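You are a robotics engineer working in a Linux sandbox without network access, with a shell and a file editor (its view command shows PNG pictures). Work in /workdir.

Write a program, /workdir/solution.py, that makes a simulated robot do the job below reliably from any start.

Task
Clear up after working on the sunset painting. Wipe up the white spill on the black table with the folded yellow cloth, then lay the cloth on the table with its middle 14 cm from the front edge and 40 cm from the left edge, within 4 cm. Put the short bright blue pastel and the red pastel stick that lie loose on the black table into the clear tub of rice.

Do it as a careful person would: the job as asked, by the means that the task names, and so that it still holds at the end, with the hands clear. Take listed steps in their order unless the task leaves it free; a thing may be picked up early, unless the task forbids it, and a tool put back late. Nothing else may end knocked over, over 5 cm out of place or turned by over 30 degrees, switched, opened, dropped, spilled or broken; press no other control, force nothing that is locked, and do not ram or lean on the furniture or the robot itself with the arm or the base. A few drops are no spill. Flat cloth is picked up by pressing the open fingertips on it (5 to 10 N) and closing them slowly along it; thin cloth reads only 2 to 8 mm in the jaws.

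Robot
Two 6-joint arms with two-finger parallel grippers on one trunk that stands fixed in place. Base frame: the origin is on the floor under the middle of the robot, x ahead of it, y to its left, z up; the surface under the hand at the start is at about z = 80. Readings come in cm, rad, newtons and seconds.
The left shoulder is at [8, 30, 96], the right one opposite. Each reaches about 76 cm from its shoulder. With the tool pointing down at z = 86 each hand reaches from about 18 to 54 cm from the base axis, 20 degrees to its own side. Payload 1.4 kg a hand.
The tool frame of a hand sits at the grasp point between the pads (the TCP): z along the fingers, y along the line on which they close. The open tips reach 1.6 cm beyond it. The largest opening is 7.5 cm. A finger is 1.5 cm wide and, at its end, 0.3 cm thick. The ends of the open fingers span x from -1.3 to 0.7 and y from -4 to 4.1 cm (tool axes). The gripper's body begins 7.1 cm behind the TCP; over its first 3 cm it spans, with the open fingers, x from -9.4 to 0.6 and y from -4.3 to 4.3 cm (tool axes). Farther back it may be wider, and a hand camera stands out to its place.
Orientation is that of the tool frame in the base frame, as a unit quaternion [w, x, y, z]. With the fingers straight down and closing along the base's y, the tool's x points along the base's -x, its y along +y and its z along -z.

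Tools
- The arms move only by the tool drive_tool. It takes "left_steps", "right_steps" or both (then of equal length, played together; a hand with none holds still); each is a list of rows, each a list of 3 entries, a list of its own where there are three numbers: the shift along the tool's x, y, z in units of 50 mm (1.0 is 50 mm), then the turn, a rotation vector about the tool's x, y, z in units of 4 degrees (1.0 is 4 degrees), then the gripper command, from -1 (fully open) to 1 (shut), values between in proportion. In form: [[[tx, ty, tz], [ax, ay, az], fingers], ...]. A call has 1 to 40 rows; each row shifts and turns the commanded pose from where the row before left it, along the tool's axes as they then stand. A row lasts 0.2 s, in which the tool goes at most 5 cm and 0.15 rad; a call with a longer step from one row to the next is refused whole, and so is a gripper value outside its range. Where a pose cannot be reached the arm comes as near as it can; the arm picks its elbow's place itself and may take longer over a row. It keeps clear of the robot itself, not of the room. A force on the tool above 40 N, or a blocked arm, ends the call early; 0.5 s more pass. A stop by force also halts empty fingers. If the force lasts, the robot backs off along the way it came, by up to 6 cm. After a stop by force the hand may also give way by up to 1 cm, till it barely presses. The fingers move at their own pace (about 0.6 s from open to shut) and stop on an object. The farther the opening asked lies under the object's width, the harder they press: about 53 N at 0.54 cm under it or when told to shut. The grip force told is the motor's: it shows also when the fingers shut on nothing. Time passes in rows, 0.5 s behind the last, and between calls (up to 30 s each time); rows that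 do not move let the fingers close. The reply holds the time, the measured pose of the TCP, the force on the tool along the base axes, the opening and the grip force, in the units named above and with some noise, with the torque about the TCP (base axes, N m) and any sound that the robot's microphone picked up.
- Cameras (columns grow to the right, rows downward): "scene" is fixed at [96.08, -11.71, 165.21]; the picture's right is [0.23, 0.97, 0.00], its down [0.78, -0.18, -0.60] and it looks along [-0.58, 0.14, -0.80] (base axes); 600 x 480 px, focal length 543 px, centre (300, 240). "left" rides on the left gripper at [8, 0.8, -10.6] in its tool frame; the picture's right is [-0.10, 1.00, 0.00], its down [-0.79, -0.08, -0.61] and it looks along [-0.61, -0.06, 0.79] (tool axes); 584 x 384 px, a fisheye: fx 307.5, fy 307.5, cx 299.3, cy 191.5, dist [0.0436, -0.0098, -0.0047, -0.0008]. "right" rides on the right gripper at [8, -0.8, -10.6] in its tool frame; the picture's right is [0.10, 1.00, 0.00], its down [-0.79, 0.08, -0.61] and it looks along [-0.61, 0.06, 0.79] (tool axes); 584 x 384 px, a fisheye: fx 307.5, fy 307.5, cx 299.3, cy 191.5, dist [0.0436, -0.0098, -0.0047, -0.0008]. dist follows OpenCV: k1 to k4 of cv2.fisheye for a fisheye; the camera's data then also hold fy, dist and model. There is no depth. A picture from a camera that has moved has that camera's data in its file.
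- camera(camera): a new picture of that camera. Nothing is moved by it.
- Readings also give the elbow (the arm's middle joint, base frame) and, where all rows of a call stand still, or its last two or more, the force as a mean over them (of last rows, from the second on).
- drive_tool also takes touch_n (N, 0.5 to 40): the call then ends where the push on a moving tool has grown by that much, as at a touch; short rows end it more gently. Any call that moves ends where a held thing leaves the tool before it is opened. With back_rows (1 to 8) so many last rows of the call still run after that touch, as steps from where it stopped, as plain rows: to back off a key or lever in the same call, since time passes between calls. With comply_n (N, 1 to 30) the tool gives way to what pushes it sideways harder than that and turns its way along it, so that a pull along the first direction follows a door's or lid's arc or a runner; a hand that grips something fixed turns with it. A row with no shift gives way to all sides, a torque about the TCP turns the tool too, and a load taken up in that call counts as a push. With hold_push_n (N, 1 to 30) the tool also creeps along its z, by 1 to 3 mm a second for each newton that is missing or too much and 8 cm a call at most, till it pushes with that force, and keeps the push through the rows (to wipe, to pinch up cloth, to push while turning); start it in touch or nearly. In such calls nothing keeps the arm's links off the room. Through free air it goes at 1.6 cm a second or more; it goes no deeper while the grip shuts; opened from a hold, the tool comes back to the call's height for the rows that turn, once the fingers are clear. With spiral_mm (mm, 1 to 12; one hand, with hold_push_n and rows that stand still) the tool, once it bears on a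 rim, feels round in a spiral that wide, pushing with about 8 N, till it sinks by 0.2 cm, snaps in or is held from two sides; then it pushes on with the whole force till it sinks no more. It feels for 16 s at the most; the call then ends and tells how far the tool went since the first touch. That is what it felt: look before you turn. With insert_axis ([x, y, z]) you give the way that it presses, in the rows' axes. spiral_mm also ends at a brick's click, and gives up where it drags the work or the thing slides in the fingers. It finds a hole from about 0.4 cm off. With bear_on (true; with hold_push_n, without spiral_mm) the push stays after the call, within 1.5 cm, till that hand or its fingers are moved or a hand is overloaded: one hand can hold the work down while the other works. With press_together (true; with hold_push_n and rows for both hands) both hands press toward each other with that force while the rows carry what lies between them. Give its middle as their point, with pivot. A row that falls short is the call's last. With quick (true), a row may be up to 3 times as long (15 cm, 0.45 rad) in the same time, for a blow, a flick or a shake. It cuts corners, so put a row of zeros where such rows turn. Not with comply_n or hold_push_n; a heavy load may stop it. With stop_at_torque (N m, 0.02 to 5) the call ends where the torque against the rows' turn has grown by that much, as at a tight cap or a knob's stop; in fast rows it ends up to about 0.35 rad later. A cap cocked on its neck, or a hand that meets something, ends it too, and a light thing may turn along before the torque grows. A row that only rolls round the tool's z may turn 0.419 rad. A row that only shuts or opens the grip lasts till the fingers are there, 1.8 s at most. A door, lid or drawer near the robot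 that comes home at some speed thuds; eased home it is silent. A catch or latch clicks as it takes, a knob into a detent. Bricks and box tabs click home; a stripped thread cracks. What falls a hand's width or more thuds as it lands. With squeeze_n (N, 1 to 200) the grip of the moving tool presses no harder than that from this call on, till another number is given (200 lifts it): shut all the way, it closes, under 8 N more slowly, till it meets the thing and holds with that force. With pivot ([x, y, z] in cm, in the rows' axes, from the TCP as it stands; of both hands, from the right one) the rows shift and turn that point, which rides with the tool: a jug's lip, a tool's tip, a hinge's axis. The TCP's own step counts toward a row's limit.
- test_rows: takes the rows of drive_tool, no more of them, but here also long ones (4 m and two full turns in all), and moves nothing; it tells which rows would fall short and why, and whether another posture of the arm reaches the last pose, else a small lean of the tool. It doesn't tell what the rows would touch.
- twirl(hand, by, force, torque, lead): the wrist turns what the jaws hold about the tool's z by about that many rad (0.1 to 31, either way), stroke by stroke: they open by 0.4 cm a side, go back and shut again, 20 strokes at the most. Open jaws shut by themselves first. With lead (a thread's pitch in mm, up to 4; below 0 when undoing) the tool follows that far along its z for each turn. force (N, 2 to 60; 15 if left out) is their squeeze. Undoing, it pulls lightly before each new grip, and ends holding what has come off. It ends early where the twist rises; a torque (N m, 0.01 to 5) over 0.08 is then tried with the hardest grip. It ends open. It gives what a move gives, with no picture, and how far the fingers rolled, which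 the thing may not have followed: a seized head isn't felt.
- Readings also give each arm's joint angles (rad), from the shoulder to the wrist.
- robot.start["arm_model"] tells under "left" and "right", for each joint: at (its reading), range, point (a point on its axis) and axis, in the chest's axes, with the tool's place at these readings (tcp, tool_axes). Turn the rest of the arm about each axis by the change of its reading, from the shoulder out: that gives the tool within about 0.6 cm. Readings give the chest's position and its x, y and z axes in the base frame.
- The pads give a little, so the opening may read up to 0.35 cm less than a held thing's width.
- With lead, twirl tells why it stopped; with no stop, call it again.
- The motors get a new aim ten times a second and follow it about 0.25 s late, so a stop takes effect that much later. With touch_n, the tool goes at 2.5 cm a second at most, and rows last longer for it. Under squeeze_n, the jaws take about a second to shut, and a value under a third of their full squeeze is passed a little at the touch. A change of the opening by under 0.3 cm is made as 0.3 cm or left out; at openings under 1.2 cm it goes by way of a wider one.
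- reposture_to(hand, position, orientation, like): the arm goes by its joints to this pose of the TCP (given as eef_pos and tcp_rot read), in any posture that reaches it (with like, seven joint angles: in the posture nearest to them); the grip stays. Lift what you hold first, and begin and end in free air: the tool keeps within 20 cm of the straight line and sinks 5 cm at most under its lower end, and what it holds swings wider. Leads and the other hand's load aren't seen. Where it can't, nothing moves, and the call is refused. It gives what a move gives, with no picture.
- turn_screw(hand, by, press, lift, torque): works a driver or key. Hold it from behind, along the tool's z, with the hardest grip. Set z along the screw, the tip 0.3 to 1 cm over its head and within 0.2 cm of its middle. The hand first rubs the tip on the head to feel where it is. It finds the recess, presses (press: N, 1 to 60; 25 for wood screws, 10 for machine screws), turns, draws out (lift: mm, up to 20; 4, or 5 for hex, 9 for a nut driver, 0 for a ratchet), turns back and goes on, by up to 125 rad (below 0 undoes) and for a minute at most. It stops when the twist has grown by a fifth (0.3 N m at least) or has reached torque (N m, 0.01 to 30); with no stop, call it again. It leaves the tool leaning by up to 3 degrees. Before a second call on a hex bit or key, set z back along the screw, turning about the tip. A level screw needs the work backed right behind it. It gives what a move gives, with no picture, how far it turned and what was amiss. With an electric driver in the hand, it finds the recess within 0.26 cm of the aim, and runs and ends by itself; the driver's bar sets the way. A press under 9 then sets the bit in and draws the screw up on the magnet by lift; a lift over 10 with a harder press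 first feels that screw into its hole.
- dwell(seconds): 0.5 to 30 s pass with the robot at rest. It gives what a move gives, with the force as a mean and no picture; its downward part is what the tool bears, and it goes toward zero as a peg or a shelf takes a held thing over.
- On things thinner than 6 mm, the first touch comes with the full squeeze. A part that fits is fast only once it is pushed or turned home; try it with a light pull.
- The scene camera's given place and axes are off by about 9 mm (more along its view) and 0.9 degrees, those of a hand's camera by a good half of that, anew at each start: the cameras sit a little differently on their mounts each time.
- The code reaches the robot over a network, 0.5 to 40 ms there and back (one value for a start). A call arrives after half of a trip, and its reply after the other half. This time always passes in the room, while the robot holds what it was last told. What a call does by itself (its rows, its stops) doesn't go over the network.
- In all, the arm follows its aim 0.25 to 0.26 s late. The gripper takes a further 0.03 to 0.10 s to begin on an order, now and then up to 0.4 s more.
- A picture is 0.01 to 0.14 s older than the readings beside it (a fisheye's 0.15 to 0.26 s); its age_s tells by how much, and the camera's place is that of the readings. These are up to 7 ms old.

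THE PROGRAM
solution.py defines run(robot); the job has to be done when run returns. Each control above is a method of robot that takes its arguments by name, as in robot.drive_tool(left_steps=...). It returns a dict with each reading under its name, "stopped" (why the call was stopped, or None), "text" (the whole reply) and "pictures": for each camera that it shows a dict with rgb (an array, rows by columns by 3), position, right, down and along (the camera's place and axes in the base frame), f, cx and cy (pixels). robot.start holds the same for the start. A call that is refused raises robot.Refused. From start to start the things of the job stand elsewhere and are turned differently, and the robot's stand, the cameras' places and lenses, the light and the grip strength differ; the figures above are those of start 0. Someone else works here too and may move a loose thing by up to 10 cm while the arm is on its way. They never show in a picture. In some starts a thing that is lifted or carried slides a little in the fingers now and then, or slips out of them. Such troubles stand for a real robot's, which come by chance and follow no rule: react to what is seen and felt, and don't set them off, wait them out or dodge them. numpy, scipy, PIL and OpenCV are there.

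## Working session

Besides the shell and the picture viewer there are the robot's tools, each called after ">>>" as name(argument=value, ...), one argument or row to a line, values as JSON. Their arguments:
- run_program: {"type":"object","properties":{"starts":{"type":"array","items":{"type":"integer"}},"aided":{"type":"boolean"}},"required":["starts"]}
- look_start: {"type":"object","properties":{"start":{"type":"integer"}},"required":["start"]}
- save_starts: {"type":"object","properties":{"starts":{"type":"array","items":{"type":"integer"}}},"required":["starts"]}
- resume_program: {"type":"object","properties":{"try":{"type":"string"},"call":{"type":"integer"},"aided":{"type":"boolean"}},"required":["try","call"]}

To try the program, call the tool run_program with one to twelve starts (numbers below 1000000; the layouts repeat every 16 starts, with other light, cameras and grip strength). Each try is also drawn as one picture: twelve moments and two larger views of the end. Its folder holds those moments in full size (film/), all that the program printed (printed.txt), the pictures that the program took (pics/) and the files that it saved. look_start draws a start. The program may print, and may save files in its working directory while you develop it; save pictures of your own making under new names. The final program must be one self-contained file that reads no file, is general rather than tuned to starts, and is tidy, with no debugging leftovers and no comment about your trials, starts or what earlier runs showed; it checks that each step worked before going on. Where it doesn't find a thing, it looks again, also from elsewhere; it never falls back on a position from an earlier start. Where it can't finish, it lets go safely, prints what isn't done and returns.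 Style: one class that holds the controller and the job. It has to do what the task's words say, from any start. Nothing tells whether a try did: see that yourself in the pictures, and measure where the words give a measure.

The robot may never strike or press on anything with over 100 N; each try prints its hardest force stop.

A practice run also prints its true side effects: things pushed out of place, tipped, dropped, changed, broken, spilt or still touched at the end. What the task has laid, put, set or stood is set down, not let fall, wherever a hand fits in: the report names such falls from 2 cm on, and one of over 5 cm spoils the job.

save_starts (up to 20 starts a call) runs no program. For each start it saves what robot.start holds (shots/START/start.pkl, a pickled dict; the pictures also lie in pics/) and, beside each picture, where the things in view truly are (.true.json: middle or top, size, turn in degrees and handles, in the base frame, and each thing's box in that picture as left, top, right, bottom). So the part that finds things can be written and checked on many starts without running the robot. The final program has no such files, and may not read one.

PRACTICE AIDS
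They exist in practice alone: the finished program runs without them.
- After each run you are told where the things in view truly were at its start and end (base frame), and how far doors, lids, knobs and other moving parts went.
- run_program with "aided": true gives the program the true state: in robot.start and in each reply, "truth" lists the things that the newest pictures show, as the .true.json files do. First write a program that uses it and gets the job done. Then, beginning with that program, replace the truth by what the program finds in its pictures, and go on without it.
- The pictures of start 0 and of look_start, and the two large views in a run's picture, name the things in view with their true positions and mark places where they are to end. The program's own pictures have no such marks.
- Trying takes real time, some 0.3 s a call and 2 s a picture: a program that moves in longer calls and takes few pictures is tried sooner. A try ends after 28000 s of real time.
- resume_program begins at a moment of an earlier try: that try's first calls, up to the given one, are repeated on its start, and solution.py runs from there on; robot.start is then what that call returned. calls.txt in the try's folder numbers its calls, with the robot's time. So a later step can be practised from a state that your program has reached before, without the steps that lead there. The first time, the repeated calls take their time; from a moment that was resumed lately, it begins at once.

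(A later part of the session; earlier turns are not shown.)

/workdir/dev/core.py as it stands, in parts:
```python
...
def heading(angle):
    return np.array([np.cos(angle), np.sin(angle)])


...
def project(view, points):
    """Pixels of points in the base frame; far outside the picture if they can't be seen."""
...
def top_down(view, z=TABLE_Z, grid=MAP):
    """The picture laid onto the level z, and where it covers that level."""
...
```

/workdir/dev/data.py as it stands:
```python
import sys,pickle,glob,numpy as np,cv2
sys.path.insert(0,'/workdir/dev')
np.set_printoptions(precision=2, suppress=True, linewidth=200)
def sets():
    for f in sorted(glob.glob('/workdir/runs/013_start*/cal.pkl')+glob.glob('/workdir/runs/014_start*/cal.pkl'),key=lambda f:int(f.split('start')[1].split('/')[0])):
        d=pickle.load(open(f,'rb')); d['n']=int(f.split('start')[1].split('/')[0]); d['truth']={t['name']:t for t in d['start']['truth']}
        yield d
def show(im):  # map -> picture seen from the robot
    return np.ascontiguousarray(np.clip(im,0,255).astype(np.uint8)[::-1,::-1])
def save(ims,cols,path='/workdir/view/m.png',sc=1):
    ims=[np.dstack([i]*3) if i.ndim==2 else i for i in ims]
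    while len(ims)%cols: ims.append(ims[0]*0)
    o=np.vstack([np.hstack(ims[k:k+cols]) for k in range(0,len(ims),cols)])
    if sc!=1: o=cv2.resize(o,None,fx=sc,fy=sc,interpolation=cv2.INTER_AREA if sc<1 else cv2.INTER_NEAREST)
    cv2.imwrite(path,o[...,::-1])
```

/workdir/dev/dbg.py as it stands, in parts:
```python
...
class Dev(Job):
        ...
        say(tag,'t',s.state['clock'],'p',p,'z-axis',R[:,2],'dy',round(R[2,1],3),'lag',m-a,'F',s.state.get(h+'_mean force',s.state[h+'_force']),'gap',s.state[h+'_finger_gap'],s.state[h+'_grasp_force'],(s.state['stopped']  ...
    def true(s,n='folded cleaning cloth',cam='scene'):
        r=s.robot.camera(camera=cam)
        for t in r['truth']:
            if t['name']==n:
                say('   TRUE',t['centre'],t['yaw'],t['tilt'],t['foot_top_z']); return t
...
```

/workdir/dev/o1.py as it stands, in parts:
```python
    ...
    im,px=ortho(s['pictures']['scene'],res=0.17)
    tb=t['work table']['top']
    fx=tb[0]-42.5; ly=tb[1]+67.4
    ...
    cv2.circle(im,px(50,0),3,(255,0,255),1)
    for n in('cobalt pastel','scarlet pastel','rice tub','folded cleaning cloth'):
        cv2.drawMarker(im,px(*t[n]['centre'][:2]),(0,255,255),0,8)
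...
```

View /workdir/view/m.png

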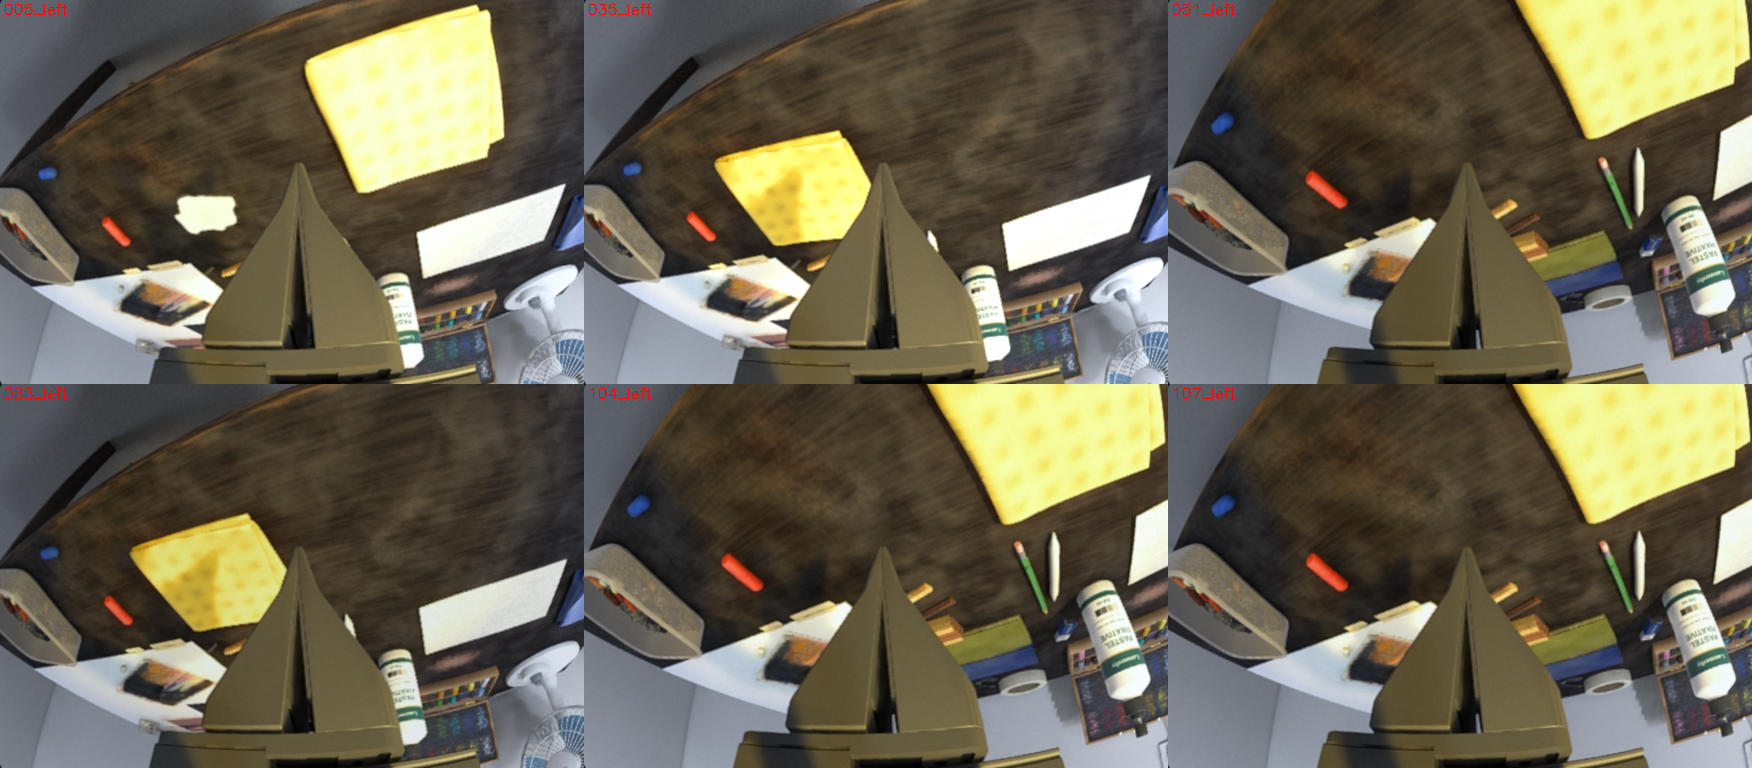

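```bash
cd /workdir; cat > dev/t3.py <<'EOF'
from data import *
from core import *
tiles=[]
for d in sets():
    T=d['truth']; row=[]
    tab=T['work table']['top']; 
    spots=[('cobalt pastel',T['cobalt pastel']['centre']),('scarlet pastel',T['scarlet pastel']['centre']),('spill',[tab[0]-26,tab[1],80]),('cloth',T['folded cleaning cloth']['centre'])]
    out=[]
    for name,c in spots:
        cols=[]
        for v in [d['scene2']]+[d['views'][k] for k in ((7,9,11) if 'pastel' in name else (3,) if name=='spill' else (1,))]:
            px=project(v,np.array(c,float))
            if not(2<px[0]<v['rgb'].shape[1]-2 and 2<px[1]<v['rgb'].shape[0]-2): continue
            cols.append(v['rgb'][int(px[1])-1:int(px[1])+2,int(px[0])-1:int(px[0])+2].reshape(-1,3).mean(0).round().astype(int).tolist())
        out.append(name[:3]+str(cols).replace(' ',''))
    print(d['n'],*out,'cloth x-front',T['folded cleaning cloth']['centre'][0]-tab[0]+43.5)
    for name,c in spots[:2]:
        g=np.stack(np.meshgrid(np.arange(-5,5,0.07)+c[0],np.arange(-5,5,0.07)+c[1],indexing='ij'),-1)
        for v in [d['scene2']]+[d['views'][k] for k in (7,8,9,10,11)]:
            im,cov=top_down(v,80.65,g); im=im*1.4; im[71,:]=im[71,:]*.5+60; im[:,71]=im[:,71]*.5+60; tiles.append(show(im))
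save(tiles,12)
EOF
cd dev; python3 t3.py
```

```text
1 cob[[41,58,89],[47,74,126],[54,76,119]] sca[[142,39,22],[45,45,44],[153,48,37],[77,67,42]] spi[[219,210,166],[255,246,191]] clo[[222,190,69],[255,254,146]] cloth x-front 14.299999999999997
2 cob[[61,87,141],[52,81,135],[58,89,148],[50,81,140]] sca[[255,147,119],[226,71,46],[236,81,53],[244,83,54]] spi[[255,254,237],[219,203,154]] clo[[242,222,76],[244,231,112]] cloth x-front 8.899999999999999
3 cob[[47,66,107],[48,78,138],[41,73,142]] sca[[163,44,29],[200,63,44],[186,58,43],[49,51,53]] spi[[254,250,194],[238,231,181]] clo[[255,219,67],[253,254,159]] cloth x-front 11.600000000000001
5 cob[[67,100,160],[66,101,170],[75,118,205],[68,106,185]] sca[[193,69,52],[228,69,49],[254,82,57],[56,57,65]] spi[[239,255,255],[240,236,192]] clo[[238,255,221],[225,224,126]] cloth x-front 10.100000000000001
6 cob[[44,74,142],[52,80,145],[46,76,144]] sca[[252,94,62],[254,107,73],[243,78,47],[249,102,68]] spi[[249,245,198],[254,254,207]] clo[[244,222,91],[252,248,155]] cloth x-front 10.5
8 cob[[57,83,139],[71,111,175],[46,78,145]] sca[[176,55,37],[245,87,58],[245,81,43]] spi[[230,217,162],[250,240,187]] clo[[120,109,39],[250,250,132]] cloth x-front 12.700000000000003
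11 cob[[58,86,158],[39,41,44],[49,55,64]] sca[[237,73,50],[37,36,34],[198,59,39],[50,51,47]] spi[[255,254,212],[231,215,162]] clo[[205,188,69],[253,244,132]] cloth x-front 11.299999999999997
12 cob[[43,73,142],[46,78,148],[46,81,153]] sca[[200,62,44],[53,52,54],[42,43,46]] spi[[254,255,212],[253,254,217]] clo[[255,255,158],[173,162,111]] cloth x-front 11.399999999999999
```

View /workdir/view/m.png

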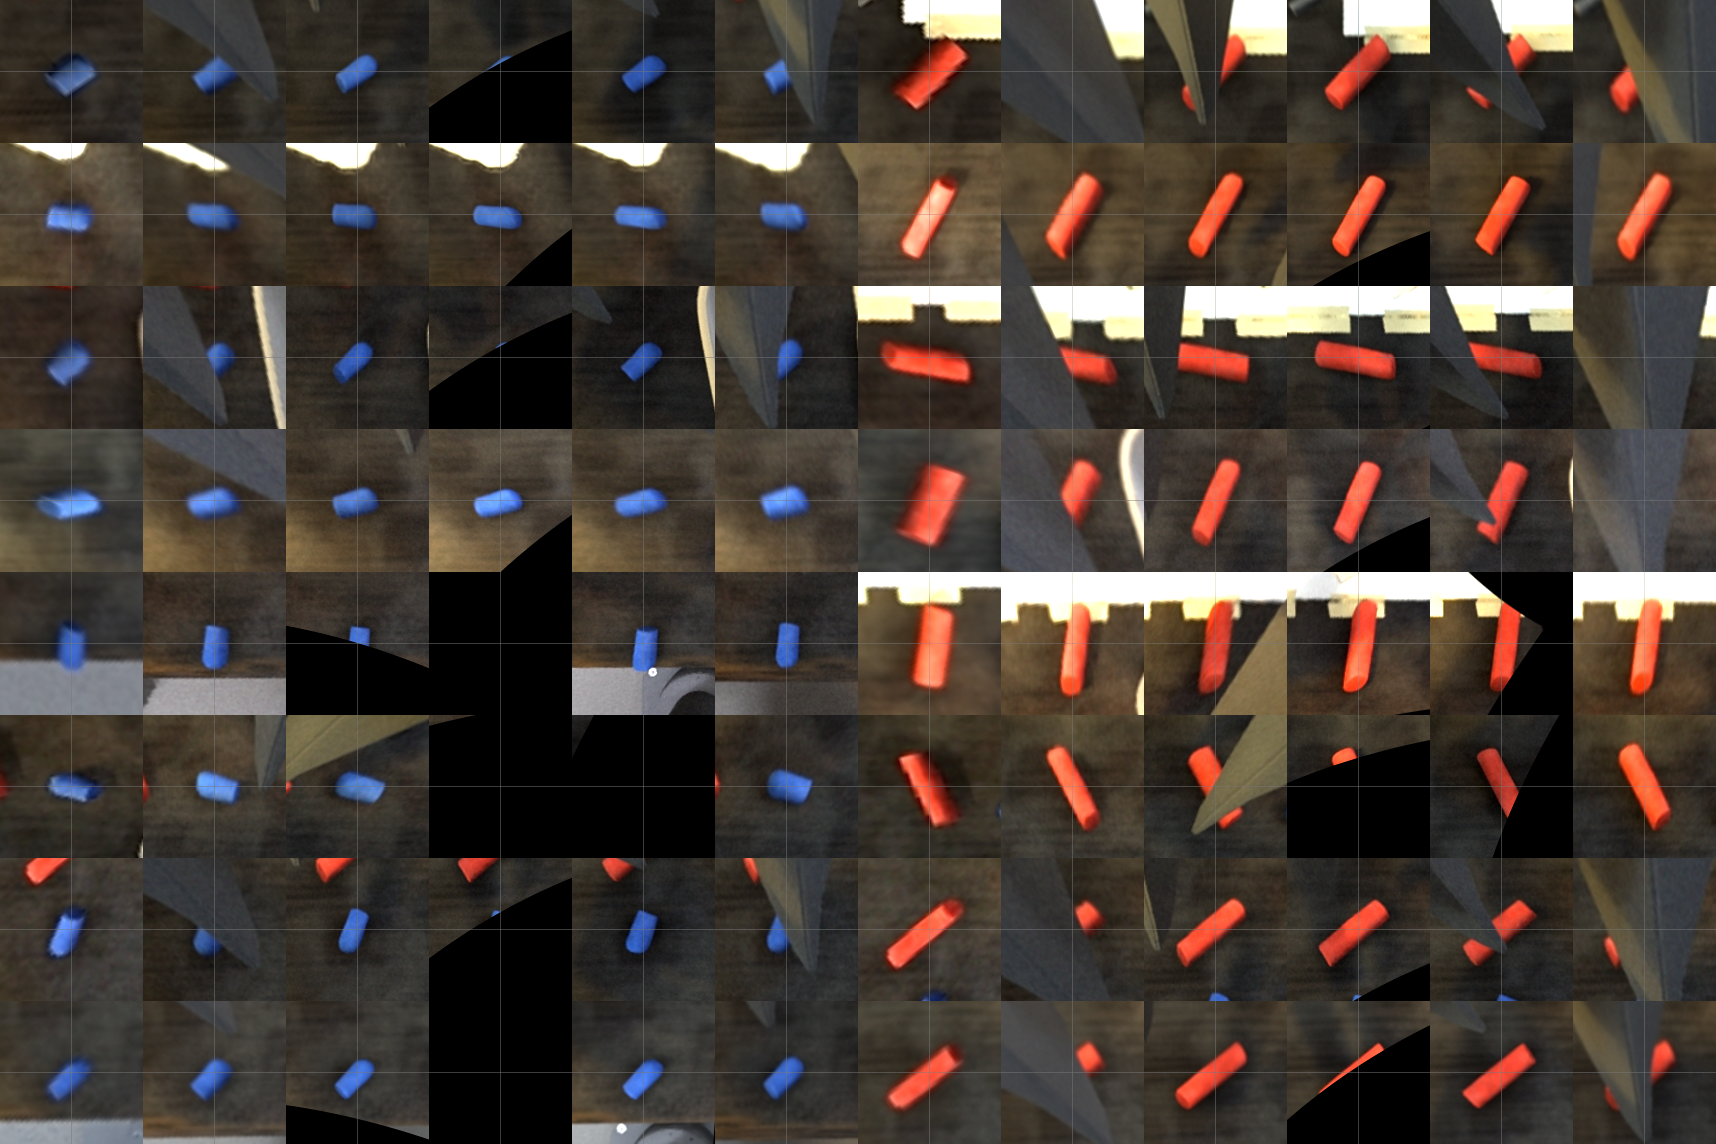

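```bash
cd /workdir; cat > dev/t4.py <<'EOF'
from data import *
from core import *
tiles=[]
for d in sets():
    if d['n'] not in (1,3,12,5): continue
    t=d['truth']['rice tub']; c=t['centre']; a=np.radians(t['yaw'])
    u=np.stack(np.meshgrid(np.arange(-9,9,0.06),np.arange(-12,12,0.06),indexing='ij'),-1)
    g=c[:2]+u[...,1:]*heading(a)+u[...,:1]*heading(a+np.pi/2)
    for v,z in [(d['views'][7],80.6),(d['views'][7],85.2),(d['scene2'],80.6),(d['scene2'],85.2)]:
        im,cov=top_down(v,z,g); im=im*1.5
        hx,hy=(10.55,7.3) if z>83 else (9.3,6)
        cv2.rectangle(im,(int((12-hx)/.06),int((9-hy)/.06)),(int((12+hx)/.06),int((9+hy)/.06)),(255,0,0))
        tiles.append(show(im))
save(tiles,4)
EOF
cd dev; python3 t4.py
```

```text
(no output)
```

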